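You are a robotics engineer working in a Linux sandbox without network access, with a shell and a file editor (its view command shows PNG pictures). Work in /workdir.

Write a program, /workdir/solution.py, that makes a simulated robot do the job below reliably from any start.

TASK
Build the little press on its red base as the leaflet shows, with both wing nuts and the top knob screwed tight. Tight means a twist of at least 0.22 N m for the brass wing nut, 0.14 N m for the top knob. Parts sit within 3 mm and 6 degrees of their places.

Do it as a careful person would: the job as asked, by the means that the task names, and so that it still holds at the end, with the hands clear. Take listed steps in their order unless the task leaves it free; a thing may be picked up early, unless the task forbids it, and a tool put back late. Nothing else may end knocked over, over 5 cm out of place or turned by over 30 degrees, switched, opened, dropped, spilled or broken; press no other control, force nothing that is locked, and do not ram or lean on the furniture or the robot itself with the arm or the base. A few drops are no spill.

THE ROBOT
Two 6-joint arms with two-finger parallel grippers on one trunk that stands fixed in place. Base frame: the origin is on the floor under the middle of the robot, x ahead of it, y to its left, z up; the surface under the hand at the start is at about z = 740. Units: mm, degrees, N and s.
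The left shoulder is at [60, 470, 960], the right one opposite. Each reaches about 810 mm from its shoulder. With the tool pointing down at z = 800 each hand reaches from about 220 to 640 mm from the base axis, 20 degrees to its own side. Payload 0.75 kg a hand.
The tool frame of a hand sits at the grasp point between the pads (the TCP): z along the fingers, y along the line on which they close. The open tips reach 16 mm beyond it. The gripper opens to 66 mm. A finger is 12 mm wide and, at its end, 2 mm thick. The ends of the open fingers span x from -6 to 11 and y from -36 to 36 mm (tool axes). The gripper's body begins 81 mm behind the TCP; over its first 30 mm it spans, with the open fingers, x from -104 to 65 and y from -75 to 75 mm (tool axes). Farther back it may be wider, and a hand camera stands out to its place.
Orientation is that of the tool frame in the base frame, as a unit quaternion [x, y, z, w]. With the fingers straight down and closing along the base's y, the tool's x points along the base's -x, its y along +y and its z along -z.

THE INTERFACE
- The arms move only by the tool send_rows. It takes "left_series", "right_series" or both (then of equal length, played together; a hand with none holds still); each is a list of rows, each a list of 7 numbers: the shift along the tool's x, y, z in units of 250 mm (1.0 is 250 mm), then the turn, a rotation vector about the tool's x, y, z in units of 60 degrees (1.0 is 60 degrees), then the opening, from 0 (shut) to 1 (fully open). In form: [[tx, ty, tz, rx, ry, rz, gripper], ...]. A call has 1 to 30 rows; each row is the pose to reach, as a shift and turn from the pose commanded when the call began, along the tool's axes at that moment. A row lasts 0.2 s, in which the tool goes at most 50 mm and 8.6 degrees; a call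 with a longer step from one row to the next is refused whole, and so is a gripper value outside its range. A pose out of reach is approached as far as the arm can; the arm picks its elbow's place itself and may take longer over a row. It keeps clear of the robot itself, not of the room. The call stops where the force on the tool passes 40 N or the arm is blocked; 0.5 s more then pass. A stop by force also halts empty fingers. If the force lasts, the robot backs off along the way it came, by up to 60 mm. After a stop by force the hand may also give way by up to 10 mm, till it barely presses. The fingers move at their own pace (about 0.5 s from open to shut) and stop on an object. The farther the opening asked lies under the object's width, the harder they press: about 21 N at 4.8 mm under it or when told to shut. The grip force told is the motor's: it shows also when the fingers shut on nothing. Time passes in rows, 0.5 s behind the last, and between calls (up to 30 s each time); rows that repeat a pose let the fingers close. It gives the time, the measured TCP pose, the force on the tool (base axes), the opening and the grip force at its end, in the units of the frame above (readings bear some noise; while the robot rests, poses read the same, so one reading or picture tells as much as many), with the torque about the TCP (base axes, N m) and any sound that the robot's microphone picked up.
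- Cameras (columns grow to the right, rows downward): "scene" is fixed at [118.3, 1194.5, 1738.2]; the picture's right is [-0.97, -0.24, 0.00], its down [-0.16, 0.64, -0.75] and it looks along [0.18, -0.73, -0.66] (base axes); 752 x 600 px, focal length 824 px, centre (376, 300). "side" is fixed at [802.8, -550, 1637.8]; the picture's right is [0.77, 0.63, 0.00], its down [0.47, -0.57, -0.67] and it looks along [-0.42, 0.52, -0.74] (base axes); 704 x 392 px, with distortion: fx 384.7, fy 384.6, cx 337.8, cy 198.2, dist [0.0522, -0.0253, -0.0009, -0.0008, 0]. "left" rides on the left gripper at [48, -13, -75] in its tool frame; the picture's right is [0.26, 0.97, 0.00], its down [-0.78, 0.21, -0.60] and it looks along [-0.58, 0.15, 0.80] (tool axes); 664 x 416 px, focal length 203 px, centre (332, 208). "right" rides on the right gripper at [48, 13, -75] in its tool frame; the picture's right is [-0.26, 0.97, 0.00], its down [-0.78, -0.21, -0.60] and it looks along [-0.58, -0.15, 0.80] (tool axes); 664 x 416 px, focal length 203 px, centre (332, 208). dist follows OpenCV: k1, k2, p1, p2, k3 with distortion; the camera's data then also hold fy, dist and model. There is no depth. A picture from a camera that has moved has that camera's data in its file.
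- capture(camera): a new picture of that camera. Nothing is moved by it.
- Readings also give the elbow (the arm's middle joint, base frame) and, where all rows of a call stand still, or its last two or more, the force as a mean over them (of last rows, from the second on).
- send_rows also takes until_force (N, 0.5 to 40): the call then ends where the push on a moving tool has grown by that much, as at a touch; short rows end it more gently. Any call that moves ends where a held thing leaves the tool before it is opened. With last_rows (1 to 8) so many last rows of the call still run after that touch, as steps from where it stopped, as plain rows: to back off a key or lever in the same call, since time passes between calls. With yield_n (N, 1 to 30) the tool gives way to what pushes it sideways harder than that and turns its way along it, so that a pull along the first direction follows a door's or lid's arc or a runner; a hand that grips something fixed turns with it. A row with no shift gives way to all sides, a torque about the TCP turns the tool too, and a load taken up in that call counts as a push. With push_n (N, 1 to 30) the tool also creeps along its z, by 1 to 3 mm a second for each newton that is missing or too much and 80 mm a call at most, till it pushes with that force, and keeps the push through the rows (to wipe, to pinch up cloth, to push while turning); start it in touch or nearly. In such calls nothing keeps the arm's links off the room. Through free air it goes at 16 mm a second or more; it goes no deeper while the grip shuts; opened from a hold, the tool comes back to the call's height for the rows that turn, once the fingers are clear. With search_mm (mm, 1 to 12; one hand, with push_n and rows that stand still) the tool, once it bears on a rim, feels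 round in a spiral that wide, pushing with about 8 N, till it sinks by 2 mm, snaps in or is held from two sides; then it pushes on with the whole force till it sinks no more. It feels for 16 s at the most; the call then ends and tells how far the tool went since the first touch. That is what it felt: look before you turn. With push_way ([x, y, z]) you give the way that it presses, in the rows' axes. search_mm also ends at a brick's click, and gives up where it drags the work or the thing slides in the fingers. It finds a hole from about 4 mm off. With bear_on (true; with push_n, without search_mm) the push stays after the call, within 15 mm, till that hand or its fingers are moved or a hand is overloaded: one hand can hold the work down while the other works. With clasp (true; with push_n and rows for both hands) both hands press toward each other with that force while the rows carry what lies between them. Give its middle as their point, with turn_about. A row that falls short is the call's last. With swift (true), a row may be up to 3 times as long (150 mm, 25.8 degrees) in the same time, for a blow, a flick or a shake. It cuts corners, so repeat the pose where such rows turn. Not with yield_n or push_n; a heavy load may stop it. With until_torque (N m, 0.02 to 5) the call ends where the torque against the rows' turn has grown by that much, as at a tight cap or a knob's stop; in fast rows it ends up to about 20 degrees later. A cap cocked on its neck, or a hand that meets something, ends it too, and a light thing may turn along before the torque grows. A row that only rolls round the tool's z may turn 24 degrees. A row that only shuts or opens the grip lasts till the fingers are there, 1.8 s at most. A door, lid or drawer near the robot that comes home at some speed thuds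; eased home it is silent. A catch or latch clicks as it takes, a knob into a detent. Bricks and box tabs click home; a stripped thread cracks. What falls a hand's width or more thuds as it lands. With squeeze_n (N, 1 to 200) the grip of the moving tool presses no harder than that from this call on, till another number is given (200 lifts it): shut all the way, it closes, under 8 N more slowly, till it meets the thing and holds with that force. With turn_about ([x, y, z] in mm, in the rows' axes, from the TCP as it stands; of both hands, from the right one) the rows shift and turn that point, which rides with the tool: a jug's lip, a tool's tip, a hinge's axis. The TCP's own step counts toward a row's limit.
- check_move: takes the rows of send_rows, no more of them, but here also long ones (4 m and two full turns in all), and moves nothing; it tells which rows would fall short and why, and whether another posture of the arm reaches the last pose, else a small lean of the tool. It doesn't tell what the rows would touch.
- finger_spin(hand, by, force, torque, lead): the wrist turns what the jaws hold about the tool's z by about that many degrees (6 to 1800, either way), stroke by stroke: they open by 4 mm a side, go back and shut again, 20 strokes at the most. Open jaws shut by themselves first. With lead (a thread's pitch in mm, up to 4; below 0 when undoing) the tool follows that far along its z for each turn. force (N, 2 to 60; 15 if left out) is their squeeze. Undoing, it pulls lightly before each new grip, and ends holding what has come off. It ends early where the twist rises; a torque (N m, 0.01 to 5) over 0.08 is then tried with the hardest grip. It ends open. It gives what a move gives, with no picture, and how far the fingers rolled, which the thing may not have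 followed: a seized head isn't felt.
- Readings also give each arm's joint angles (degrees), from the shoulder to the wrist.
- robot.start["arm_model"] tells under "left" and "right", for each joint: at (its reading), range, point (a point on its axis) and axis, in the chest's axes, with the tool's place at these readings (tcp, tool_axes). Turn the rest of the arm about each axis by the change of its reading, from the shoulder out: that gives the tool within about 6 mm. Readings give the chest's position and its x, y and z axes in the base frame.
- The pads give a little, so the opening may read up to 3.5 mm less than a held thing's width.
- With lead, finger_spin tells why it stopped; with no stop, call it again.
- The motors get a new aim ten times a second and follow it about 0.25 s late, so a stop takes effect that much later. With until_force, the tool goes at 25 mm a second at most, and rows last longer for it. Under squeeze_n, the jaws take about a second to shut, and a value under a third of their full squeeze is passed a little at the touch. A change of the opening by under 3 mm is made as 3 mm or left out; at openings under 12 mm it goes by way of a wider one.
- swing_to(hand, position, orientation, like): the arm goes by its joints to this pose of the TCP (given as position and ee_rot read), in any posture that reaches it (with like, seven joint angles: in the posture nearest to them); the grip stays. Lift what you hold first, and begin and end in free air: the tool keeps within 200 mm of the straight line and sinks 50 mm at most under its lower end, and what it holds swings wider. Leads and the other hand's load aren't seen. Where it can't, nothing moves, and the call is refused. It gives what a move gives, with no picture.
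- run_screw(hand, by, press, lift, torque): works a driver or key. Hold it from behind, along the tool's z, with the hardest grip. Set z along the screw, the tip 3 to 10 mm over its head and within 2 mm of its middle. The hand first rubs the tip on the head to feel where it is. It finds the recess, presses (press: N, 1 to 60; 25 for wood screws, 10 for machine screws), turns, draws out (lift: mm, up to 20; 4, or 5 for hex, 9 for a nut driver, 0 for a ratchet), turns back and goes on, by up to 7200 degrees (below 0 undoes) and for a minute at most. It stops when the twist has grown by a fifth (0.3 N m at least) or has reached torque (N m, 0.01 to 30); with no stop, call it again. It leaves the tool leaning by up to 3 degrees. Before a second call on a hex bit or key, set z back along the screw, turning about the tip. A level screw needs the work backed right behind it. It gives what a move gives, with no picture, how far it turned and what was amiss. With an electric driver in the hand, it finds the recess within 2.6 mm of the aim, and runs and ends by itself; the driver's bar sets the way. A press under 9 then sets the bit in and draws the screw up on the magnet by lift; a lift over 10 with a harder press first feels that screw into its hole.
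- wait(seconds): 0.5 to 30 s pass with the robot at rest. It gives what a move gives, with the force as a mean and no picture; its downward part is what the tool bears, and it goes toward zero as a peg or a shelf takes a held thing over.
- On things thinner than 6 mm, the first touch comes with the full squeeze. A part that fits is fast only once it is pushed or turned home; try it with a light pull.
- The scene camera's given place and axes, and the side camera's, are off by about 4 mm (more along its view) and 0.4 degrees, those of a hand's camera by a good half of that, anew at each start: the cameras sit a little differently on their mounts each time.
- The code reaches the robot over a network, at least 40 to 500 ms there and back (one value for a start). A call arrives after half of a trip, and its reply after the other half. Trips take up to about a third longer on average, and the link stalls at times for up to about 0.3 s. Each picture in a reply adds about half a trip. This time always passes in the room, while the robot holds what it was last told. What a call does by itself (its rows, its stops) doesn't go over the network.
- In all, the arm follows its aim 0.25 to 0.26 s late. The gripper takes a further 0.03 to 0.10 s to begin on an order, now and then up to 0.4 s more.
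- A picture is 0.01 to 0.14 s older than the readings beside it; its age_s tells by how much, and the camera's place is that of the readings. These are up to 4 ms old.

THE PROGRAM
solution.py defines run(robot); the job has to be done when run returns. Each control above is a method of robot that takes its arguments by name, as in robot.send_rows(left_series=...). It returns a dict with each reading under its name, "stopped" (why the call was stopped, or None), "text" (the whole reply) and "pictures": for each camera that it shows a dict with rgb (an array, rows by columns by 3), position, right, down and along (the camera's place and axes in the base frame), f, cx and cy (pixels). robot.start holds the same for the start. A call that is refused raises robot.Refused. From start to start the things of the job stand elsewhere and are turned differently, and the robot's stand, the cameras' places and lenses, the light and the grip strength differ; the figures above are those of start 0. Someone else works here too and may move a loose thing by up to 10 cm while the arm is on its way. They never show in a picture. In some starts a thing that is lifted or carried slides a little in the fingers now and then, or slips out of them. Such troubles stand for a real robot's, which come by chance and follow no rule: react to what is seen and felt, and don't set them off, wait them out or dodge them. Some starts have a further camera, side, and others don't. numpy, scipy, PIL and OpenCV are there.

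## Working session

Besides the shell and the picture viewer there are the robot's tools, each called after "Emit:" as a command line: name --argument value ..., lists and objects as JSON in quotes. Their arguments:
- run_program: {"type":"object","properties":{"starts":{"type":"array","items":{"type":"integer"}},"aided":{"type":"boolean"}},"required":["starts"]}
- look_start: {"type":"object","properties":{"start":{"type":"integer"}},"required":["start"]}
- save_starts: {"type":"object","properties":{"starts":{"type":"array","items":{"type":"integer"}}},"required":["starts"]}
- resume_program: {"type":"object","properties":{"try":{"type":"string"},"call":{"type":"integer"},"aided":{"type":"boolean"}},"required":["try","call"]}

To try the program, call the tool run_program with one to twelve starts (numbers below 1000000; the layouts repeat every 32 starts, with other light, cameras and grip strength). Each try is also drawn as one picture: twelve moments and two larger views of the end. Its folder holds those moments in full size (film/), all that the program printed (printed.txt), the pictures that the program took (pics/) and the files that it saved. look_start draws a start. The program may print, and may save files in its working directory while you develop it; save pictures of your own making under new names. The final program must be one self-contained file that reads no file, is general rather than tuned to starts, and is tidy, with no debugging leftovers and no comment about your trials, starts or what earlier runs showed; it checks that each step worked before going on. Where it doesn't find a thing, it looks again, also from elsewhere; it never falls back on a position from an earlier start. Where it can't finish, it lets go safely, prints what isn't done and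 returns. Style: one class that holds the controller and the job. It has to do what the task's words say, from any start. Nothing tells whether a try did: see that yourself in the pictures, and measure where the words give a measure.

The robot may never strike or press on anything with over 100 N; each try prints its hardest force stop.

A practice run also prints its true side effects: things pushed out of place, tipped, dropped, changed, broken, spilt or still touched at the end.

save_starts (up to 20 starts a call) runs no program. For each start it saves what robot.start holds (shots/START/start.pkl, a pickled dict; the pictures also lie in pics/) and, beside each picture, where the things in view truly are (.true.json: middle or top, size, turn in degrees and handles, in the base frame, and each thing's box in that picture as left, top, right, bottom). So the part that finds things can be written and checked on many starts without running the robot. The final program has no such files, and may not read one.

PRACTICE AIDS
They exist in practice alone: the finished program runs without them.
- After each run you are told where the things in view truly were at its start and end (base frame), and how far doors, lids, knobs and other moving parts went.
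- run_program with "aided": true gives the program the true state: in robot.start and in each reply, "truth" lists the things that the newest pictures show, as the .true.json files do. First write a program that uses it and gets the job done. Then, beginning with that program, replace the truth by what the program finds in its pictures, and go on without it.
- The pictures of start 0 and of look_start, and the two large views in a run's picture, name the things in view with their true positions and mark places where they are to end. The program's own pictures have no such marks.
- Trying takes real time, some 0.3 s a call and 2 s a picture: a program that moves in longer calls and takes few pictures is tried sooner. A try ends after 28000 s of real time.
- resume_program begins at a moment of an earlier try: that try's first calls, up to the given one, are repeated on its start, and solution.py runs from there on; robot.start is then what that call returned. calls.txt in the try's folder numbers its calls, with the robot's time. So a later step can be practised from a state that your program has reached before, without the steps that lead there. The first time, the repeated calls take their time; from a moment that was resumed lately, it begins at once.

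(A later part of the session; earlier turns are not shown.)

Emit:
resume_program --try "016_start0" --call 69 --aided true

```text
start 0: the program ran to its end; ended at 503 s after 317 calls; force stops 0; side effects: none; picture: runs/018_start0/film.png
truly, at the start (base frame, mm): drain plate middle [471.0, 288.0, 753.0], turned -15.0 degrees; stave panel middle [270.0, 28.0, 780.0], turned -128.0 degrees; stave panel middle [517.0, 142.0, 780.0], turned -66.0 degrees; stave panel middle [296.0, 545.0, 780.0], turned 10.0 degrees; stave panel middle [285.0, 105.0, 780.0], turned -111.0 degrees; stave panel middle [258.0, 379.0, 780.0], turned 150.0 degrees; press hoop middle [361.0, -326.0, 748.0], turned -128.0 degrees; press beam middle [602.0, -274.0, 797.0], turned -86.0 degrees; hand wheel middle [476.0, -106.0, 746.0], turned 157.0 degrees; brass wing nut middle [377.0, -133.0, 749.0], turned 135.0 degrees; brass wing nut middle [549.0, 5.0, 749.0], turned -129.0 degrees; top knob middle [515.0, -244.0, 751.0], turned 50.0 degrees
truly, at the end (base frame, mm): drain plate middle [471.0, 288.0, 753.0], turned -15.0 degrees; stave panel middle [270.0, 28.0, 780.0], turned -128.0 degrees; stave panel middle [517.0, 142.0, 780.0], turned -66.0 degrees; stave panel middle [296.0, 545.0, 780.0], turned 10.0 degrees; stave panel middle [285.0, 105.0, 780.0], turned -111.0 degrees; stave panel middle [258.0, 379.0, 780.0], turned 150.0 degrees; press hoop middle [346.0, -244.0, 748.0], turned -128.0 degrees; press beam middle [410.0, 50.0, 871.0], turned -90.0 degrees; hand wheel middle [410.0, 50.0, 916.0], turned -180.0 degrees; brass wing nut middle [410.0, -38.0, 897.0], turned 117.0 degrees; brass wing nut middle [549.0, 5.0, 749.0], turned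 -129.0 degrees; top knob middle [410.0, 50.0, 938.0], turned -46.0 degrees; leaflet middle [762.0, 95.0, 873.0], turned -96.0 degrees
0.2] elbow 99
352 461s   gap 0 -> 26.3 force 21.0
354 462s   fit knob q0.66 w76 [515.6 -238.4 758.5 yaw 51.5 tilt 0.8] moved [ 1.1 -0.6 -0.7 -0.1 -0.3  0. ] true [ 515 -243  768] y50 t1 z[757 779]
356 468s   fit knob q0.60 w74 [405.0 57.8 949.7 yaw 90.2 tilt 0.7] moved [ 0.3 -0.2 -0.2 -0.3 -0.5  0. ] true [407  53 961] y89 t1 z[949 972]
356 468s   base q0.69 w44 [-0.5  0.6  0.3 -0.  -0.   0. ]
358 469s   fit knob q0.61 w74 [408.8 55.4 945.6 yaw 89.9 tilt 0.8] moved [ 0.2 -0.1 -0.1 -0.1 -0.3  0. ] true [410  50 957] y88 t1 z[946 968]
358 469s   base q0.66 w53 [-0.6  0.4  0.1 -0.  -0.   0. ]
358 469s CHECKPOINT knobover
363 474s   settle (0.7 -0.5 -3.0|4) (0.7 -0.5 -3.0|3) (0.7 -0.6 -2.9|4) (0.2 -0.9 -0.9|-8) (0.7 -0.1 -0.5|4) [-0.7  0.1 -0.2] elbow 36
369 478s   lower (0.6 -0.1 5.0|4) (-0.7 -0.7 1.9|4) (-0.6 -0.7 1.8|6) (-0.6 -0.6 1.9|3) (-0.5 -0.4 1.9|4) (-0.3 -0.3 1.7|10) [-1.2  0.3  0.1]
369 478s down tip [ -1.4  -0.8 198.7] yaw -120.2 lag [ 0.  -1.4 -0.1  0.1 -1.   0.2] F [9.9, 15.1, 9.5] T [-0.51, 0.22, -0.03] gap 26.6
370 478s   fit knob q0.54 w74 [408.1 54.8 928.0 yaw 90.0 tilt 1.3] moved [-0.4  0.2  0.   0.   0.1 -0. ] true [410  50 939] y88 t0 z[928 950]
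370 478s   base q0.69 w57 [-0.9  0.2  0.1 -0.  -0.   0. ]
371 482s stroke 0 -0.09 tip [  1.6   5.8 198.4] yaw 70.9 lag [-0.  -1.3 -1.   0.2 -0.   1.1] F [-10.1, -15.3, -5.0] T [0.19, -0.27, 0.04] gap 26.3
372 482s true [410  50 939] y-83 t0 z[928 950]
373 484s   gap 45 -> 45.5 force 0.1
375 489s   gap 0 -> 26.6 force 21.4
   STOPPED 377 stopped in row 15 (right hand): the torque grew by the amount asked; the commanded pose is now the measured one
377 497s stroke 1 0.09 tip [  1.3   6.9 192. ] yaw 77.0 lag [0. 0. 0. 0. 0. 0.] F [-8.4, -11.9, -0.3] T [0.17, 0.03, -0.05] gap 26.6
378 497s true [410  50 938] y-37 t0 z[927 949]
379 498s tight -0.08 roll 159.5 tip [  1.6   7.  191.9] yaw 75.8 lag [-0.1  0.1 -0.2  0.3  0.2  1.7] F [5.9, 9.3, 4.2] T [-0.35, 0.16, 0.07] gap 26.6
380 498s tight -0.18 roll 162.3 tip [  1.9   6.8 191.8] yaw 72.9 lag [-0.1  0.2 -0.5  0.4  0.5  1.9] F [5.9, 9.9, 3.8] T [-0.42, -0.16, 0.06] gap 26.6
381 499s tight -0.12 roll 165.6 tip [  2.    6.7 192.2] yaw 69.3 lag [-0.1  0.  -0.   0.3  0.1  1.6] F [-12.6, -19.2, -2.7] T [0.33, -0.36, 0.08] gap 26.6
382 500s tight -0.11 roll 168.4 tip [  2.3   6.7 192.3] yaw 66.3 lag [-0.1  0.2 -0.3  0.4  0.4  1.8] F [3.4, 4.4, 0.9] T [-0.4, 0.05, 0.06] gap 26.6
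383 500s true [410  50 938] y-47 t0 z[927 949]
385 502s   gap 50 -> 50.3 force 0.0
```

```bash
cd /workdir; cut -c1-230 runs/018_start0/printed.txt | sed -n 1,400p | grep -v "fit nut q0.[012]" | head -230
```

```text
69 0s PLAN nut right cost 18.6 final False lean 0 0 [368.9 -141.1 749.0 yaw 135.0 tilt 90.0] -> [459.7 -215.6 748.5 yaw -120.0 tilt 90.0]
71 131s   fit nut q0.58 w148 [370.5 -137.5 748.8 yaw 135.0 tilt 90.1] moved [ 1.4 -0.2  3.7  0.1 -0.  -0.4] true [ 377 -133  749] y135 t90 z[740 758]
71 131s   fit nut q0.47 w154 [371.5 -136.2 753.5 yaw 135.1 tilt 115.5] moved [ 1.6  1.1  1.9 -3.4 -1.9 -3.9] true [ 377 -133  749] y135 t90 z[740 758]
73 132s   fit nut q0.57 w105 [370.4 -137.6 749.3 yaw 135.2 tilt 90.1] moved [-0.   0.5 -0.1  0.1  0.3 -0.1] true [ 377 -133  749] y135 t90 z[740 758]
85 144s   settle S(0.2 0.3 8.4) (0.7 1.1 4.9|4) S(1.1 2.1 9.9) S(-0.6 0.6 8.7) S(-2.2 -1.0 6.2) S(0.4 0.9 7.5) S(0.9 0.9 6.5) S(-0.1 -0.2 6.3) S(0.8 0.6 9.5) S(-0.4 0.5 7.6) S(0.8 -0.3 7.8) (-0.0 -1.4 1.8|3) [ 0.4 -0.1  0.2] elbow
86 145s   gap 0 -> 10.7 force 20.6
88 146s   fit nut q0.53 w70 [371.2 -137.3 766.4 yaw 135.2 tilt 90.1] moved [ 0.2 -0.6  0.  -0.  -0.   0. ] true [ 378 -133  767] y135 t90 z[757 777]
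90 151s   fit nut q0.55 w70 [458.4 -214.8 771.9 yaw -120.0 tilt 89.8] moved [ 0.1 -0.3  0.1 -0.  -0.   0.1] true [ 448 -214  772] y-120 t90 z[762 782]
94 154s   lower (-0.5 0.6 2.1|3) (-0.9 -0.3 0.5|5) (0.1 -0.2 0.4|9) [ 0.3  0.1 -0.1]
96 156s   gap 27.3 -> 27.8 force 0.0
98 157s   fit nut q0.58 w128 [461.4 -213.0 746.1 yaw -120.4 tilt 91.5] moved [-3.1 -2.4 -0.2  1.5 -0.2 11.9] true [ 450 -212  749] y-121 t90 z[734 764]
98 157s   fit nut q0.36 w139 [458.8 -213.2 752.5 yaw -121.6 tilt 118.2] moved [-1.6 -0.9 -0.8 -0.8 -0.1  3.2] true [ 450 -212  749] y-121 t90 z[734 764]
98 157s PLAN nut right cost 19.2 final False lean 2 10 [461.4 -213.0 746.1 yaw -120.4 tilt 91.5] -> [389.7 -165.6 748.5 yaw -120.0 tilt 90.0]
100 163s   fit nut q0.67 w143 [460.9 -213.3 747.1 yaw -120.9 tilt 91.1] moved [ 0.7  0.9  0.3 -0.6 -0.5  2.6] true [ 450 -212  749] y-121 t90 z[734 764]
100 163s   fit nut q0.42 w151 [460.6 -210.5 750.7 yaw -118.2 tilt 119.6] moved [-0.8 -0.1 -1.3 -0.2  0.4 -3.6] true [ 450 -212  749] y-121 t90 z[734 764]
102 164s   fit nut q0.62 w126 [460.4 -214.2 748.2 yaw -121.9 tilt 91.0] moved [ 1.3  0.8 -0.1 -0.3 -1.   0.1] true [ 450 -212  749] y-121 t90 z[734 764]
105 167s   settle S(1.3 -0.9 6.2) (2.4 -0.2 4.8|4) (0.9 -0.4 0.5|4) [-0.  -0.3  0.3] elbow 83
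106 168s   gap 0 -> 10.7 force 20.7
108 169s   fit nut q0.62 w61 [460.8 -214.7 765.9 yaw -122.1 tilt 90.8] moved [-0.1  0.5  0.  -0.1  0.  -0. ] true [ 450 -213  766] y-121 t90 z[751 781]
110 172s   fit nut q0.59 w61 [388.2 -165.5 772.9 yaw -119.9 tilt 90.0] moved [ 0.2  0.2 -0.  -0.1  0.   0.1] true [ 378 -164  773] y-119 t90 z[763 783]
115 176s   lower (0.8 0.2 4.1|5) (-0.0 -0.5 0.8|4) (-0.9 -1.0 0.3|9) (0.7 0.3 0.4|15) [ 0.2 -0.1 -0.2]
117 178s   gap 27.3 -> 27.8 force 0.0
119 179s   fit nut q0.47 w121 [387.9 -168.0 749.2 yaw -117.7 tilt 91.7] moved [ 3.   0.7  0.3  1.6  2.2 -4.1] true [ 377 -166  749] y-118 t90 z[734 764]
119 179s   fit nut q0.32 w147 [386.5 -167.9 752.9 yaw -121.5 tilt 118.1] moved [ 3.6 -0.8 -1.4 -0.9 -2.4 -1.3] true [ 377 -166  749] y-118 t90 z[734 764]
119 179s PLAN nut right cost 8.3 final False lean 39 22 [387.9 -168.0 749.2 yaw -117.7 tilt 91.7] -> [448.6 -212.4 744.2 yaw 150.0 tilt 30.0]
121 193s   fit nut q0.33 w164 [386.5 -168.4 750.0 yaw -116.4 tilt 88.1] moved [ 0.9  0.9  1.  -3.8  1.3  0.3] true [ 377 -166  749] y-118 t90 z[734 764]
123 194s   fit nut q0.35 w152 [386.5 -168.7 750.7 yaw -117.5 tilt 87.9] moved [ 0.3  0.8 -0.  -0.1 -1.  -0.1] true [ 377 -166  749] y-118 t90 z[734 764]
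126 197s   settle S(0.5 -1.1 6.9) (0.5 -0.1 2.1|6) (0.9 0.3 1.8|5) [-0.  -0.2  0. ] elbow 106
127 198s   gap 0 -> 40.7 force 20.4
129 199s   fit nut q0.40 w119 [388.8 -166.9 766.1 yaw -117.6 tilt 88.1] moved [ 0.1 -1.5 -0.6  0.3 -0.2  0.2] true [ 378 -164  766] y-118 t90 z[751 781]
131 204s   fit nut q0.41 w119 [447.1 -213.3 766.9 yaw 149.7 tilt 30.6] moved [-0.  -0.6 -0.1  0.6 -0.1  0.1] true [ 449 -212  775] y137 t32 z[758 792]
135 207s   lower (-0.4 -1.1 2.5|4) (0.7 0.7 1.5|6) (1.5 1.5 1.2|10) [-0.4  0.7  0.1]
137 209s   gap 57.5 -> 57.4 force 0.0
139 210s   fit nut q0.65 w162 [447.6 -212.0 740.2 yaw 131.1 tilt 0.2] moved [  1.    2.9   0.2   0.2   0.1 -18.9] true [ 446 -216  751] y130 t0 z[740 763]
139 210s   fit nut q0.37 w147 [442.6 -218.0 748.6 yaw 141.5 tilt 91.7] moved [ 2.4  0.1  0.5  1.6 -8.4  2.3] true [ 446 -216  751] y130 t0 z[740 763]
139 210s   fit nut q0.36 w130 [443.4 -217.8 751.9 yaw 144.5 tilt 120.0] moved [ 1.8 -1.9 -1.2  1.1 -5.6  1.2] true [ 446 -216  751] y130 t0 z[740 763]
139 210s PLAN nut right cost 0.0 final True lean 0 0 [447.6 -212.0 740.2 yaw 131.1 tilt 0.2] -> [410.1 -32.8 892.0 yaw 135.0 tilt 0.0]
141 217s   fit nut q0.64 w139 [447.2 -212.2 741.5 yaw 130.3 tilt 0.4] moved [ 0.2  0.5  1.3  0.3  0.  -0.8] true [ 446 -216  751] y130 t0 z[740 763]
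143 218s   fit nut q0.68 w143 [446.6 -212.2 742.3 yaw 130.1 tilt 0.7] moved [ 0.3  0.5  0.8  0.3 -0.  -0.2] true [ 446 -216  751] y130 t0 z[740 763]
145 220s   settle S(1.6 1.0 8.9) (-0.3 -0.3 1.9|4) [ 0.2 -0.2  0.1] elbow 89
146 221s   gap 0 -> 41.1 force 21.3
148 222s   fit nut q0.69 w121 [444.9 -212.6 758.6 yaw 130.1 tilt 1.4] moved [ 0.1 -0.4 -0.2  0.3 -0.2  0. ] true [ 445 -217  768] y130 t1 z[756 780]
150 226s   fit nut q0.61 w121 [410.7 -31.1 918.6 yaw 135.1 tilt 0.1] moved [ 0.1 -0.4 -0.7  0.2 -0.1  0. ] true [411 -37 930] y135 t1 z[918 941]
150 226s   base q0.58 w225 [ 0.5 -0.2  0.1 -0.  -0.   0. ]
152 228s   fit nut q0.63 w119 [410.6 -31.8 904.5 yaw 135.0 tilt 0.3] moved [ 0.  -0.4 -0.5 -0.2 -0.1 -0. ] true [411 -37 916] y135 t1 z[905 928]
152 228s   base q0.57 w204 [ 0.4 -0.4  0.  -0.  -0.   0. ]
152 228s CHECKPOINT nutover
156 231s   settle (0.4 -1.6 2.3|-3) (0.5 -1.4 2.5|-0) (1.0 0.6 1.5|3) (-0.3 -0.3 -0.6|2) [-0.3 -0.  -0.1] elbow 42
163 237s   lower (-0.4 -0.5 4.4|1) (0.4 0.3 4.5|2) (-0.4 0.6 1.2|4) (-0.4 0.6 1.3|5) (-0.4 0.7 1.3|4) (-0.4 0.7 1.3|5) (-0.2 0.8 1.3|9) [-1.1  0.6  0. ]
163 237s down tip [ -2.7 -90.8 163.7] yaw -135.0 lag [-0.  -0.9 -0.1 -0.4 -0.3  0.2] F [13.4, 17.3, 8.6] T [-0.25, 0.34, 0.03] gap 41.1
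164 237s   fit nut q0.56 w120 [409.3 -32.7 893.7 yaw 135.1 tilt 1.4] moved [ 0.   0.5  0.4 -0.1 -0.   0. ] true [410 -38 905] y135 t0 z[893 916]
164 237s   base q0.57 w216 [ 0.3 -0.5  0.  -0.  -0.   0.1]
165 239s rolled tip [ -4.  -86.8 163.3] yaw 165.4 lag [-0.2 -0.7 -0.6 -0.1  0.3  0.4] F [0.8, 2.3, 1.2] T [-0.14, 0.27, 0.0] gap 41.1
166 239s pull tip [ -4.  -86.7 163.3] yaw 165.4 lag [-0.2 -0.7 -1.3 -0.1  1.   0.4] F [-5.5, -5.0, -5.4] T [0.36, -0.21, 0.07] gap 41.1
167 240s pull tip [ -4.1 -86.9 163.5] yaw 165.3 lag [-0.2 -0.9 -1.6 -0.   1.3  0.2] F [-13.0, -15.7, -13.9] T [0.28, -0.21, 0.02] gap 41.1
168 241s pull tip [ -5. -87. 166.] yaw 165.4 lag [-0.3 -0.9 -2.  -0.1  1.4  0.2] F [-12.3, -14.3, -15.0] T [0.18, -0.35, 0.05] gap 41.1
169 242s pull tip [ -5.6 -86.6 169.8] yaw 165.4 lag [-0.2 -1.1 -1.5 -0.3  1.   0.2] F [-15.4, -16.7, -14.9] T [0.19, -0.38, -0.02] gap 41.1
170 242s   fit nut q0.52 w123 [408.3 -31.7 897.5 yaw 75.4 tilt 1.4] moved [-0.   0.2 -2.2 -0.5  0.1  0. ] true [410 -38 905] y76 t0 z[893 916]
170 242s   base q0.71 w104 [ 0.6 -0.2  0.2 -0.   0.   0. ]
172 245s   lower (-1.9 0.1 7.7|-8) (-1.6 -0.3 7.7|8) [-0.4  0.8  9.9]
172 245s down tip [ -4.7 -91.2 170. ] yaw -144.9 lag [-0.3 -0.9 -0.9 -0.5 -0.2 -0.6] F [11.9, 16.6, 8.2] T [-0.14, 0.47, -0.1] gap 41.1
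173 247s rolled tip [  1.6 -83.1 170.4] yaw 70.9 lag [-0.4 -0.9 -0.9 -0.3  0.7  0.7] F [-3.9, -4.4, -7.2] T [-0.05, 0.19, 0.04] gap 41.1
174 247s   fit nut q0.61 w125 [411.5 -32.4 896.2 yaw -19.1 tilt 1.7] moved [-0.1 -0.9 -1.9 -1.7  0.2  0.1] true [410 -38 904] y-19 t0 z[893 916]
174 247s   base q0.64 w156 [ 0.6 -0.6  0.1  0.   0.   0. ]
176 249s   gap 66 -> 65.9 force 0.0
178 253s back tip [  4.5 -89.9 171.7] yaw -19.5 lag [ 0.2 -0.7 -1.4 -0.4  0.4 -0.2] F [9.4, 13.7, 3.2] T [-0.25, 0.32, 0.0] gap 65.9
178 253s way [ -2.    1.  -10.5]
180 255s   gap 25 -> 25.5 force 0.1
180 255s fork tip [  2.7 -89.  161.9] yaw -19.5 lag [ 0.1 -1.1 -0.5  0.1 -0.3 -0.3] F [-9.4, -11.5, -4.3] T [0.22, -0.3, 0.03] gap 25.5
181 259s stroke 0 -0.01 tip [  1.1 -84.6 160.2] yaw 64.9 lag [ 0.2 -0.9 -1.2 -0.   0.4  0. ] F [7.2, 8.5, 1.5] T [-0.38, 0.13, 0.0] gap 25.9
183 260s   gap 66 -> 65.9 force 0.1
185 264s back tip [  2.8 -88.4 160.9] yaw 14.3 lag [ 0.3 -0.7 -1.4 -0.2  0.2 -0.4] F [1.0, -0.1, -0.4] T [0.03, 0.1, 0.0] gap 65.9
185 264s way [-0.3  1.   0.3]
187 266s   gap 25 -> 41.1 force 21.1
187 266s fork tip [  4.4 -86.7 160.8] yaw 14.6 lag [ 0.3 -1.1 -0.8  0.1  0.1 -0.1] F [-6.6, -10.3, -0.1] T [0.26, -0.29, 0.07] gap 41.1
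188 270s stroke 1 -0.06 tip [  1.9 -84.  160.6] yaw 65.3 lag [ 0.2 -1.  -0.9  0.2  0.2  0.4] F [4.3, 3.7, -0.1] T [-0.38, 0.02, 0.05] gap 41.1
190 272s   gap 66 -> 65.9 force 0.0
192 275s back tip [  2.2 -86.8 160.9] yaw 15.0 lag [ 0.2 -0.9 -1.2 -0.2  0.1 -0.2] F [1.1, 2.3, -0.6] T [-0.14, 0.18, 0.0] gap 65.9
192 275s way [ 0.3 -0.5  0.4]
194 277s   gap 25 -> 25.5 force 0.1
194 277s fork tip [  2.5 -85.6 160.2] yaw 15.2 lag [ 0.1 -0.9 -1.1 -0.   0.4 -0.2] F [12.9, 15.3, 2.2] T [-0.21, 0.32, -0.02] gap 25.5
195 281s stroke 2 -0.04 tip [  1.3 -84.4 161.1] yaw 65.3 lag [ 0.2 -0.9 -1.   0.   0.1  0.4] F [0.4, 0.3, 0.1] T [-0.15, -0.03, 0.04] gap 24.1
197 283s   gap 66 -> 65.9 force 0.0
199 286s back tip [  3.7 -87.7 161.6] yaw 15.0 lag [ 0.3 -0.7 -1.3 -0.2  0.3 -0.1] F [-5.1, -7.2, -4.0] T [0.09, -0.15, 0.01] gap 65.9
199 286s way [-1.2  0.4 -0.4]
201 288s   gap 25 -> 41.1 force 20.9
201 288s fork tip [  3.8 -86.7 161.7] yaw 15.1 lag [ 0.2 -1.  -0.6  0.4  0.  -0.1] F [-4.6, -7.5, 0.2] T [0.24, -0.27, 0.05] gap 41.1
202 292s stroke 3 -0.06 tip [  1.5 -84.3 161.4] yaw 65.4 lag [ 0.2 -0.8 -1.1  0.2  0.4  0.7] F [-12.2, -15.6, -3.2] T [0.18, -0.35, 0.06] gap 41.1
204 294s   gap 66 -> 65.9 force 0.1
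206 298s back tip [  3.2 -86.8 162.9] yaw 15.4 lag [ 0.4 -0.6 -1.2 -0.3  0.4  0.1] F [9.5, 12.1, 2.4] T [-0.33, 0.13, -0.01] gap 65.9
206 298s way [-0.7 -0.5 -1.7]
208 300s   gap 25 -> 25.2 force 0.1
208 300s fork tip [  1.4 -87.4 159.8] yaw 15.4 lag [ 0.3 -0.7 -1.3 -0.1  0.3 -0. ] F [-10.5, -12.6, -4.4] T [0.24, -0.31, 0.05] gap 25.2
209 303s stroke 4 -0.05 tip [ -0.1 -84.3 160.9] yaw 65.4 lag [ 0.2 -0.8 -0.9  0.   0.1  0.6] F [-4.5, -6.7, 0.3] T [0.04, -0.02, 0.05] gap 25.5
211 305s   gap 66 -> 65.5 force 0.0
213 308s back tip [  1.9 -86.8 162.3] yaw 15.0 lag [ 0.3 -0.6 -0.9 -0.3  0.1 -0.3] F [4.9, 6.8, 2.7] T [-0.2, 0.23, -0.02] gap 65.5
213 308s way [ 0.6 -0.6 -1.1]
215 311s   gap 25 -> 40.7 force 21.0
215 311s fork tip [  3.1 -87.2 162. ] yaw 15.3 lag [ 0.3 -0.7 -0.6 -0.1 -0.1 -0. ] F [-4.2, -5.8, 0.9] T [0.18, -0.1, 0.03] gap 40.7
216 317s stroke 5 -0.04 tip [  1.3 -85.8 160.4] yaw 65.3 lag [ 0.3 -0.6 -1.2  0.2  0.3  0.5] F [5.6, 4.3, 2.2] T [0.29, -0.17, 0.04] gap 39.6
218 318s   gap 66 -> 65.5 force 0.0
220 322s back tip [  3.1 -87.4 162.3] yaw 14.8 lag [ 0.4 -0.6 -0.9 -0.2  0.1 -0.3] F [4.8, 6.4, 3.3] T [-0.23, 0.29, -0.05] gap 65.5
220 322s way [-0.6  0.  -1.1]
222 324s   gap 25 -> 25.5 force 0.1
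222 324s fork tip [  1.3 -85.7 159.9] yaw 15.1 lag [ 0.1 -0.8 -0.7 -0.1  0.1 -0.3] F [-9.8, -10.0, -2.8] T [0.21, -0.31, -0.02] gap 25.5
223 327s stroke 6 -0.05 tip [ -0.2 -85.5 160.2] yaw 65.2 lag [ 0.2 -0.7 -0.8  0.  -0.1  0.4] F [2.5, 2.1, 1.2] T [-0.24, 0.24, 0.05] gap 25.5
225 329s   gap 66 -> 65.9 force 0.1
227 332s back tip [  0.6 -88.3 159. ] yaw 14.9 lag [ 0.3 -0.5 -1.4 -0.3  0.2  0. ] F [-8.9, -10.3, -3.5] T [0.16, -0.14, 0.0] gap 65.9
227 332s way [1.9 1.  2.2]
229 334s   gap 25 -> 40.0 force 20.9
229 334s fork tip [  3.7 -87.  159.5] yaw 14.9 lag [ 0.2 -0.8 -0.7  0.  -0.3 -0.1] F [-12.9, -15.6, 0.2] T [0.12, -0.36, -0.01] gap 40.0
   STOPPED 230 stopped in row 10 (right hand): the held thing left the tool; the commanded pose is now the measured one
230 338s stroke 7 -0.00 tip [ -2.3 -86.5 159.7] yaw 174.2 lag [0. 0. 0. 0. 0. 0.] F [-1.5, -2.4, -1.4] T [0.07, -0.16, 0.0] gap 25.2
231 338s CHECKPOINT snug
232 340s tight -0.07 roll 58.3 tip [ -2.6 -86.3 159.7] yaw 171.5 lag [-0.   0.  -0.   0.  -0.1  0.2] F [-1.7, -0.3, -0.9] T [0.12, -0.19, 0.07] gap 25.2
233 340s tight -0.04 roll 61.1 tip [ -2.5 -86.1 159.7] yaw 168.6 lag [-0.   0.  -0.1 -0.   0.   0.4] F [-1.4, -1.2, -1.3] T [0.13, -0.2, 0.04] gap 25.2
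234 341s tight -0.02 roll 64.2 tip [ -2.5 -86.1 159.8] yaw 165.5 lag [-0.   0.   0.   0.  -0.1  0.2] F [-8.9, -10.9, -3.7] T [0.21, -0.28, 0.02] gap 25.2
235 342s tight -0.06 roll 67.3 tip [ -1.8 -85.5 159.8] yaw 162.5 lag [-0.   0.1 -0.1  0.1  0.2  0.2] F [-1.2, -0.9, 0.1] T [0.04, -0.16, 0.06] gap 25.2
236 343s tight -0.03 roll 70.0 tip [ -1.9 -85.2 159.9] yaw 159.7 lag [-0.   0.1 -0.1 -0.   0.2  0.5] F [-1.0, -1.1, -1.1] T [0.15, -0.23, 0.03] gap 25.2
237 343s tight -0.02 roll 73.2 tip [ -2.  -85.1 159.9] yaw 156.6 lag [-0.  -0.1  0.3 -0.  -0.2  0.3] F [-8.2, -11.2, -3.3] T [0.27, -0.28, 0.02] gap 25.2
238 344s tight -0.00 roll 76.4 tip [ -2.  -85.1 160. ] yaw 153.3 lag [ 0.  -0.   0.1 -0.  -0.1  0.1] F [-8.5, -11.6, -4.0] T [0.26, -0.29, 0.0] gap 25.2
239 345s tight -0.07 roll 79.1 tip [ -1.9 -85.  160.1] yaw 150.6 lag [-0.  -0.1  0.2 -0.  -0.2  0.4] F [-8.0, -10.2, -3.5] T [0.23, -0.3, 0.07] gap 25.2
240 346s tight -0.05 roll 82.2 tip [ -1.9 -84.9 160.2] yaw 147.5 lag [-0.   0.   0.  -0.  -0.1  0.3] F [-8.5, -11.4, -3.8] T [0.26, -0.28, 0.05] gap 25.2
241 347s tight -0.05 roll 85.2 tip [ -1.5 -84.9 161.6] yaw 144.6 lag [ 0.  -0.   0.4 -0.  -0.5  0.3] F [-9.0, -12.0, -2.2] T [0.12, -0.16, 0.05] gap 25.2
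242 348s tight -0.05 roll 88.2 tip [ -1.4 -84.7 161.6] yaw 141.5 lag [ 0.   0.   0.3 -0.  -0.4  0.3] F [-3.1, -4.2, 0.3] T [-0.17, 0.04, 0.05] gap 25.2
243 348s tight 0.01 roll 91.2 tip [ -1.3 -84.5 161.5] yaw 138.5 lag [ 0.   0.1  0.2 -0.  -0.2  0.3] F [4.6, 5.5, 3.5] T [-0.32, 0.17, -0.01] gap 25.2
244 349s tight -0.04 roll 94.2 tip [ -1.2 -84.4 161.4] yaw 135.6 lag [ 0.  -0.   0.3 -0.  -0.3  0.3] F [-2.5, -2.6, 0.1] T [-0.15, 0.04, 0.04] gap 25.2
245 350s tight -0.02 roll 97.2 tip [ -1.  -84.3 161.4] yaw 132.5 lag [ 0.1  0.   0.3 -0.1 -0.3  0.3] F [-0.3, -0.6, 1.9] T [-0.24, 0.05, 0.02] gap 25.2
246 351s tight -0.02 roll 100.2 tip [ -1.  -84.1 161.3] yaw 129.5 lag [-0.  -0.   0.3  0.  -0.3  0.2] F [-2.6, -3.3, -0.6] T [-0.14, 0.03, 0.02] gap 25.2
247 352s tight 0.04 roll 103.4 tip [ -0.8 -84.4 158.1] yaw 126.4 lag [-0.   0.1 -0.6  0.1  0.5  0.1] F [10.0, 13.4, 2.7] T [-0.23, 0.34, -0.04] gap 25.2
248 352s tight 0.03 roll 106.3 tip [ -1.  -84.7 158.6] yaw 123.5 lag [-0.  -0.  -0.1  0.1 -0.1  0.2] F [-0.1, -0.1, -0.6] T [-0.19, 0.25, -0.03] gap 25.2
249 353s tight -0.04 roll 109.4 tip [ -0.3 -84.6 158.7] yaw 120.4 lag [ 0.   0.1 -0.3  0.2  0.2  0.1] F [-2.0, -2.4, -1.5] T [-0.03, 0.14, 0.04] gap 25.2
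250 354s tight -0.01 roll 112.3 tip [ -1.1 -83.7 159.5] yaw 117.4 lag [ 0.   0.1 -0.2 -0.1  0.1  0.2] F [2.3, 3.4, 2.0] T [-0.24, 0.26, 0.01] gap 25.2
251 355s tight -0.03 roll 115.5 tip [ -0.4 -83.6 159.5] yaw 114.3 lag [-0.   0.  -0.1 -0.   0.1 -0. ] F [-7.2, -10.4, -3.5] T [0.25, -0.32, 0.03] gap 25.2
252 356s tight -0.03 roll 118.1 tip [ -0.2 -83.5 159.6] yaw 111.6 lag [ 0.  -0.   0.  -0.1 -0.   0.4] F [-7.8, -9.7, -3.0] T [0.25, -0.29, 0.03] gap 25.2
253 356s tight -0.06 roll 121.1 tip [ -0.2 -83.5 159.7] yaw 108.6 lag [ 0.   0.1 -0.2 -0.1  0.1  0.4] F [-8.6, -10.5, -3.8] T [0.25, -0.28, 0.06] gap 25.2
254 357s tight 0.00 roll 124.4 tip [  1.  -83.2 159.5] yaw 105.4 lag [ 0.   0.  -0.1  0.   0.3  0.1] F [10.3, 12.0, 3.8] T [-0.21, 0.36, 0.0] gap 25.2
255 358s tight -0.04 roll 127.4 tip [  1.2 -83.2 159.5] yaw 102.3 lag [ 0.  -0.  -0.   0.1  0.2  0.1] F [-8.3, -10.2, -2.9] T [0.28, -0.32, 0.04] gap 25.2
256 359s tight -0.08 roll 130.3 tip [  1.2 -83.3 159.6] yaw 99.5 lag [-0.  -0.  -0.   0.1  0.1  0.2] F [-8.7, -11.4, -3.3] T [0.28, -0.3, 0.08] gap 25.2
257 360s tight -0.08 roll 133.2 tip [  1.2 -83.4 159.7] yaw 96.6 lag [ 0.  -0.   0.   0.  -0.   0.3] F [-9.0, -11.4, -3.3] T [0.25, -0.28, 0.08] gap 25.2
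258 360s tight -0.01 roll 136.3 tip [  1.4 -83.5 159.7] yaw 93.5 lag [ 0.  -0.1  0.1  0.  -0.1  0.2] F [-1.3, -1.7, -1.3] T [0.13, -0.22, 0.01] gap 25.2
259 361s tight -0.06 roll 138.8 tip [  1.5 -83.6 159.7] yaw 90.9 lag [ 0.1 -0.1  0.2 -0.1 -0.2  0.7] F [-1.9, -2.1, -0.6] T [0.24, -0.25, 0.06] gap 25.2
260 362s tight -0.03 roll 142.1 tip [  1.4 -84.  159.7] yaw 87.6 lag [ 0.1 -0.  -0.  -0.  -0.1  0.4] F [1.1, 1.1, 1.9] T [-0.03, 0.25, 0.04] gap 25.5
261 363s tight -0.14 roll 144.5 tip [  1.6 -84.3 159.7] yaw 85.2 lag [ 0.  -0.  -0.   0.1 -0.2  1. ] F [0.2, -0.5, 3.1] T [0.35, -0.06, 0.15] gap 25.9
262 363s tight -0.16 roll 147.4 tip [  1.4 -84.7 159.3] yaw 82.4 lag [-0.  -0.1  0.   0.2 -0.4  1.1] F [9.5, 12.7, 6.2] T [-0.01, 0.02, 0.16] gap 25.9
263 364s tight -0.20 roll 150.5 tip [  1.2 -85.  159.2] yaw 79.3 lag [ 0.   0.  -0.1  0.1 -0.3  1. ] F [9.1, 11.0, 6.3] T [0.08, -0.11, 0.2] gap 25.9
264 365s tight -0.21 roll 153.2 tip [  0.9 -85.3 159.2] yaw 76.6 lag [ 0.   0.1 -0.4  0.  -0.3  1.3] F [2.8, 4.2, 5.0] T [0.17, -0.2, 0.21] gap 25.9
265 366s tight -0.03 roll 157.3 tip [  0.1 -83.3 159.2] yaw 72.6 lag [-0.1  0.  -0.2 -0.1 -0.1  0.2] F [-2.1, -2.0, -0.4] T [-0.1, 0.24, 0.03] gap 25.5
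266 367s tight -0.11 roll 159.9 tip [  0.2 -83.7 159.3] yaw 70.0 lag [-0.2  0.1 -0.2  0.  -0.2  0.6] F [-12.1, -15.0, -2.9] T [0.29, -0.14, 0.11] gap 25.5
267 368s tight -0.24 roll 162.1 tip [  0.1 -83.9 159.2] yaw 67.8 lag [-0.2  0.1 -0.3  0.  -0.2  1.4] F [0.4, 1.1, 4.0] T [0.17, -0.24, 0.24] gap 25.9
268 369s tight -0.25 roll 164.8 tip [ -0.5 -84.3 159.2] yaw 65.2 lag [-0.2  0.1 -0.4  0.  -0.4  1.7] F [0.9, -0.2, 4.4] T [0.12, -0.22, 0.25] gap 26.3
269 369s tight -0.29 roll 167.1 tip [ -0.6 -84.5 159.3] yaw 62.9 lag [-0.2  0.  -0.1 -0.  -0.6  2.4] F [-10.5, -11.1, -1.2] T [0.07, -0.32, 0.29] gap 26.3
270 369s true [410 -38 897] y118 t0 z[886 909]
272 372s   gap 66 -> 65.9 force 0.0
273 373s CHECKPOINT nutdone
273 373s PLAN wheel right cost 1.7 final True lean 19 19 [476.0 -106.0 740.0 yaw 157.0 tilt 0.0] -> [410.1 55.2 906.5 yaw 180.0 tilt 0.0]
275 378s   fit wheel q0.41 w328 [477.3 -101.0 740.5 yaw 156.8 tilt 0.4] moved [ 0.8 -5.2  0.5 -0.4  0.1 -0.2] true [ 476 -106  746] y157 t0 z[740 752]
277 380s   fit wheel q0.34 w317 [477.3 -100.9 740.5 yaw 156.7 tilt 0.2] moved [ 0.  -0.  -0.   0.6 -0.1 -0.1] true [ 476 -106  746] y157 t0 z[740 752]
280 382s   settle S(0.3 2.3 11.0) (1.1 0.2 5.6|4) (0.3 -0.2 1.2|4) [0.3 0.  0.1] elbow 86
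281 384s   gap 0 -> 7.0 force 21.2
283 384s   fit wheel q0.30 w267 [476.5 -101.0 755.9 yaw 156.9 tilt 0.4] moved [-0.8 -0.6 -0.7 -0.1  0.4 -0.1] true [ 475 -107  762] y157 t1 z[755 769]
285 390s   fit wheel q0.12 w267 [405.1 54.9 941.8 yaw -179.8 tilt 0.2] moved [-0.1 -0.1 -0.3 -0.   0.1  0. ] true [406  48 945] y-180 t1 z[937 952]
285 390s   base q0.54 w54 [-0.   0.2  0.1 -0.  -0.   0. ]
287 391s   fit wheel q0.11 w266 [410.8 54.7 932.7 yaw 179.9 tilt 0.4] moved [-0.1 -0.1 -0.3 -0.   0.1  0. ] true [412  47 936] y180 t2 z[928 944]
287 391s   base q0.52 w64 [ 0.1  0.1 -0.1  0.   0.  -0. ]
290 394s   settle (0.3 -1.0 1.0|3) (0.2 -1.0 0.9|1) (0.5 0.4 1.6|3) [-0.5  0.   0. ] elbow 41
297 400s   lower (0.4 0.4 18.4|3) (-0.7 1.3 14.9|3) (-0.8 1.3 14.4|3) (-0.9 1.1 10.8|3) (-0.9 1.2 9.5|3) (-0.8 1.2 6.8|-2) (-1.1 1.2 6.2|4) [-0.3  0.5  0.1]
298 404s   wiggle sank -0.7
299 405s   lower (-1.1 0.9 6.1|4) [0.1 0.9 0. ]
300 409s   wiggle sank 1.3
301 409s   lower (-0.2 1.3 3.8|9) [-0.   1.4  0.1]
303 410s   fit wheel q0.17 w272 [411.0 54.6 930.8 yaw 179.7 tilt 1.1] moved [ 0.1  0.2 -1.  -0.6  0.6  0. ] true [412  47 935] y179 t1 z[928 942]
303 410s   base q0.52 w57 [-0.1  0.3  0.2  0.   0.  -0. ]
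305 412s   fit wheel q0.18 w272 [411.1 55.1 929.9 yaw 179.8 tilt 0.8] moved [ 0.   0.2 -1.4 -0.4  0.5  0. ] true [412  48 935] y180 t1 z[928 941]
305 412s   base q0.55 w57 [-0.   0.4  0.1  0.   0.  -0. ]
307 414s   settle (1.6 -0.2 3.2|3) (0.4 0.4 2.3|1) [-0.3 -0.1  0.2] elbow 40
315 420s   lower (-0.8 -0.4 17.6|2) (-0.5 0.1 16.2|3) (-1.0 0.8 12.0|2) (-1.2 0.7 11.0|3) (-1.4 0.9 5.9|-0) (-1.2 0.9 5.8|0) (-0.9 1.0 5.2|5) (-0.2 1.2 4.4|7) [ 0.1  1.1 -0.4]
316 424s   wiggle sank -0.4
317 425s   lower (-0.3 0.9 4.5|7) [ 0.1  1.2 -0.2]
318 429s   wiggle sank 0.7
319 430s   lower (-0.2 0.6 3.4|6) [-0.   1.2 -0.2]
321 431s   fit wheel q0.41 w275 [411.5 55.1 929.0 yaw 179.5 tilt 1.5] moved [-0.2  0.1 -2.8  1.5 -0.7 -0.3] true [413  48 936] y180 t2 z[928 943]
321 431s   base q0.68 w51 [-0.1  0.3  0.1  0.   0.  -0. ]
323 432s   fit wheel q0.41 w276 [410.3 55.5 926.8 yaw 179.9 tilt 0.6] moved [-0.   0.1 -0.1  0.1 -0.  -0.1] true [411  48 934] y-180 t1 z[927 940]
323 432s   base q0.67 w43 [-0.3 -0.  -0.2 -0.   0.  -0. ]
323 432s   settle  [ 0.6 -0.2  0.1] elbow 43
332 440s   lower (0.5 0.4 19.8|2) (-0.0 -0.2 16.1|-0) (0.1 0.1 14.6|1) (-0.0 -0.1 13.6|0) (0.1 0.4 12.3|2) (0.1 0.9 12.1|2) (-0.7 0.8 12.3|-6) (-1.9 0.1 13.3|-1) (0.1 0.9 12.2|4) [-0.2  0.9 -0.5]
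333 444s   wiggle sank 5.8
339 448s   lower (-1.2 1.1 5.9|1) (-1.2 1.1 5.9|-2) (-0.4 1.0 3.4|3) (-0.4 1.0 3.5|-2) (-0.5 0.9 2.5|5) (-0.5 0.8 2.3|5) [-0.   1.4  0.1]
341 450s   gap 26 -> 26.3 force 0.0
343 451s   fit wheel q0.48 w314 [409.2 55.9 909.8 yaw -179.6 tilt 0.8] moved [ 0.2  0.1  1.1 -0.2 -0.7  0.4] true [410  50 916] y-180 t0 z[910 922]
343 451s CHECKPOINT wheel
343 451s PLAN knob right cost 1.7 final True lean 20 20 [515.0 -244.0 740.0 yaw 50.0 tilt 0.0] -> [410.1 55.2 926.0 yaw 90.0 tilt 0.0]
345 456s   fit knob q0.61 w91 [515.0 -240.1 742.4 yaw 51.1 tilt 0.2] moved [ 3.   2.5  2.4 -0.1 -0.1  1.1] true [ 515 -244  751] y50 t0 z[740 762]
347 457s   fit knob q0.53 w92 [514.4 -240.2 742.6 yaw 51.4 tilt 0.3] moved [-0.4  0.4  0.1 -0.  -0.1  0.3] true [ 515 -244  751] y50 t0 z[740 762]
351 460s   settle S(-0.4 1.4 8.7) (1.1 0.8 3.9|5) (1.1 -0.6 1.2|4) (0.6 -0.3 -0.3|4) [0.2 0.  0.2] elbow 99
352 461s   gap 0 -> 26.3 force 21.0
354 462s   fit knob q0.66 w76 [515.6 -238.4 758.5 yaw 51.5 tilt 0.8] moved [ 1.1 -0.6 -0.7 -0.1 -0.3  0. ] true [ 515 -243  768] y50 t1 z[757 779]
356 468s   fit knob q0.60 w74 [405.0 57.8 949.7 yaw 90.2 tilt 0.7] moved [ 0.3 -0.2 -0.2 -0.3 -0.5  0. ] true [407  53 961] y89 t1 z[949 972]
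356 468s   base q0.69 w44 [-0.5  0.6  0.3 -0.  -0.   0. ]
358 469s   fit knob q0.61 w74 [408.8 55.4 945.6 yaw 89.9 tilt 0.8] moved [ 0.2 -0.1 -0.1 -0.1 -0.3  0. ] true [410  50 957] y88 t1 z[946 968]
358 469s   base q0.66 w53 [-0.6  0.4  0.1 -0.  -0.   0. ]
358 469s CHECKPOINT knobover
363 474s   settle (0.7 -0.5 -3.0|4) (0.7 -0.5 -3.0|3) (0.7 -0.6 -2.9|4) (0.2 -0.9 -0.9|-8) (0.7 -0.1 -0.5|4) [-0.7  0.1 -0.2] elbow 36
369 478s   lower (0.6 -0.1 5.0|4) (-0.7 -0.7 1.9|4) (-0.6 -0.7 1.8|6) (-0.6 -0.6 1.9|3) (-0.5 -0.4 1.9|4) (-0.3 -0.3 1.7|10) [-1.2  0.3  0.1]
369 478s down tip [ -1.4  -0.8 198.7] yaw -120.2 lag [ 0.  -1.4 -0.1  0.1 -1.   0.2] F [9.9, 15.1, 9.5] T [-0.51, 0.22, -0.03] gap 26.6
370 478s   fit knob q0.54 w74 [408.1 54.8 928.0 yaw 90.0 tilt 1.3] moved [-0.4  0.2  0.   0.   0.1 -0. ] true [410  50 939] y88 t0 z[928 950]
370 478s   base q0.69 w57 [-0.9  0.2  0.1 -0.  -0.   0. ]
371 482s stroke 0 -0.09 tip [  1.6   5.8 198.4] yaw 70.9 lag [-0.  -1.3 -1.   0.2 -0.   1.1] F [-10.1, -15.3, -5.0] T [0.19, -0.27, 0.04] gap 26.3
372 482s true [410  50 939] y-83 t0 z[928 950]
373 484s   gap 45 -> 45.5 force 0.1
375 489s   gap 0 -> 26.6 force 21.4
   STOPPED 377 stopped in row 15 (right hand): the torque grew by the amount asked; the commanded pose is now the measured one
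377 497s stroke 1 0.09 tip [  1.3   6.9 192. ] yaw 77.0 lag [0. 0. 0. 0. 0. 0.] F [-8.4, -11.9, -0.3] T [0.17, 0.03, -0.05] gap 26.6
378 497s true [410  50 938] y-37 t0 z[927 949]
379 498s tight -0.08 roll 159.5 tip [  1.6   7.  191.9] yaw 75.8 lag [-0.1  0.1 -0.2  0.3  0.2  1.7] F [5.9, 9.3, 4.2] T [-0.35, 0.16, 0.07] gap 26.6
380 498s tight -0.18 roll 162.3 tip [  1.9   6.8 191.8] yaw 72.9 lag [-0.1  0.2 -0.5  0.4  0.5  1.9] F [5.9, 9.9, 3.8] T [-0.42, -0.16, 0.06] gap 26.6
381 499s tight -0.12 roll 165.6 tip [  2.    6.7 192.2] yaw 69.3 lag [-0.1  0.  -0.   0.3  0.1  1.6] F [-12.6, -19.2, -2.7] T [0.33, -0.36, 0.08] gap 26.6
382 500s tight -0.11 roll 168.4 tip [  2.3   6.7 192.3] yaw 66.3 lag [-0.1  0.2 -0.3  0.4  0.4  1.8] F [3.4, 4.4, 0.9] T [-0.4, 0.05, 0.06] gap 26.6
383 500s true [410  50 938] y-47 t0 z[927 949]
385 502s   gap 50 -> 50.3 force 0.0
```

View /workdir/runs/018_start0/film.png

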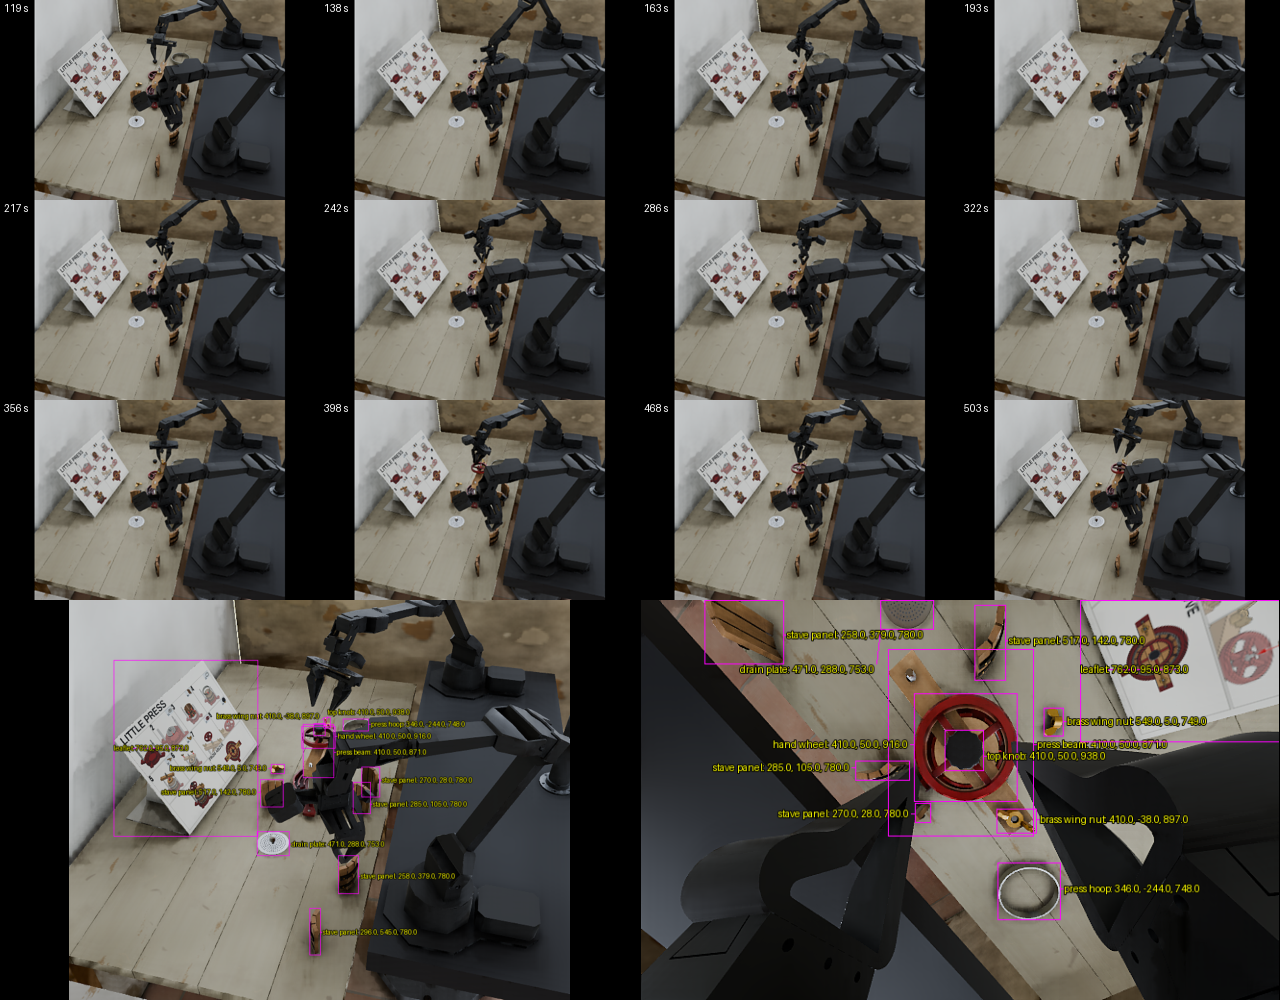

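```bash
cd /workdir/dev
python show.py 018_start0 270 287 343 358 370 383 raw full cols=2 size=900
```

```text
(no output)
```

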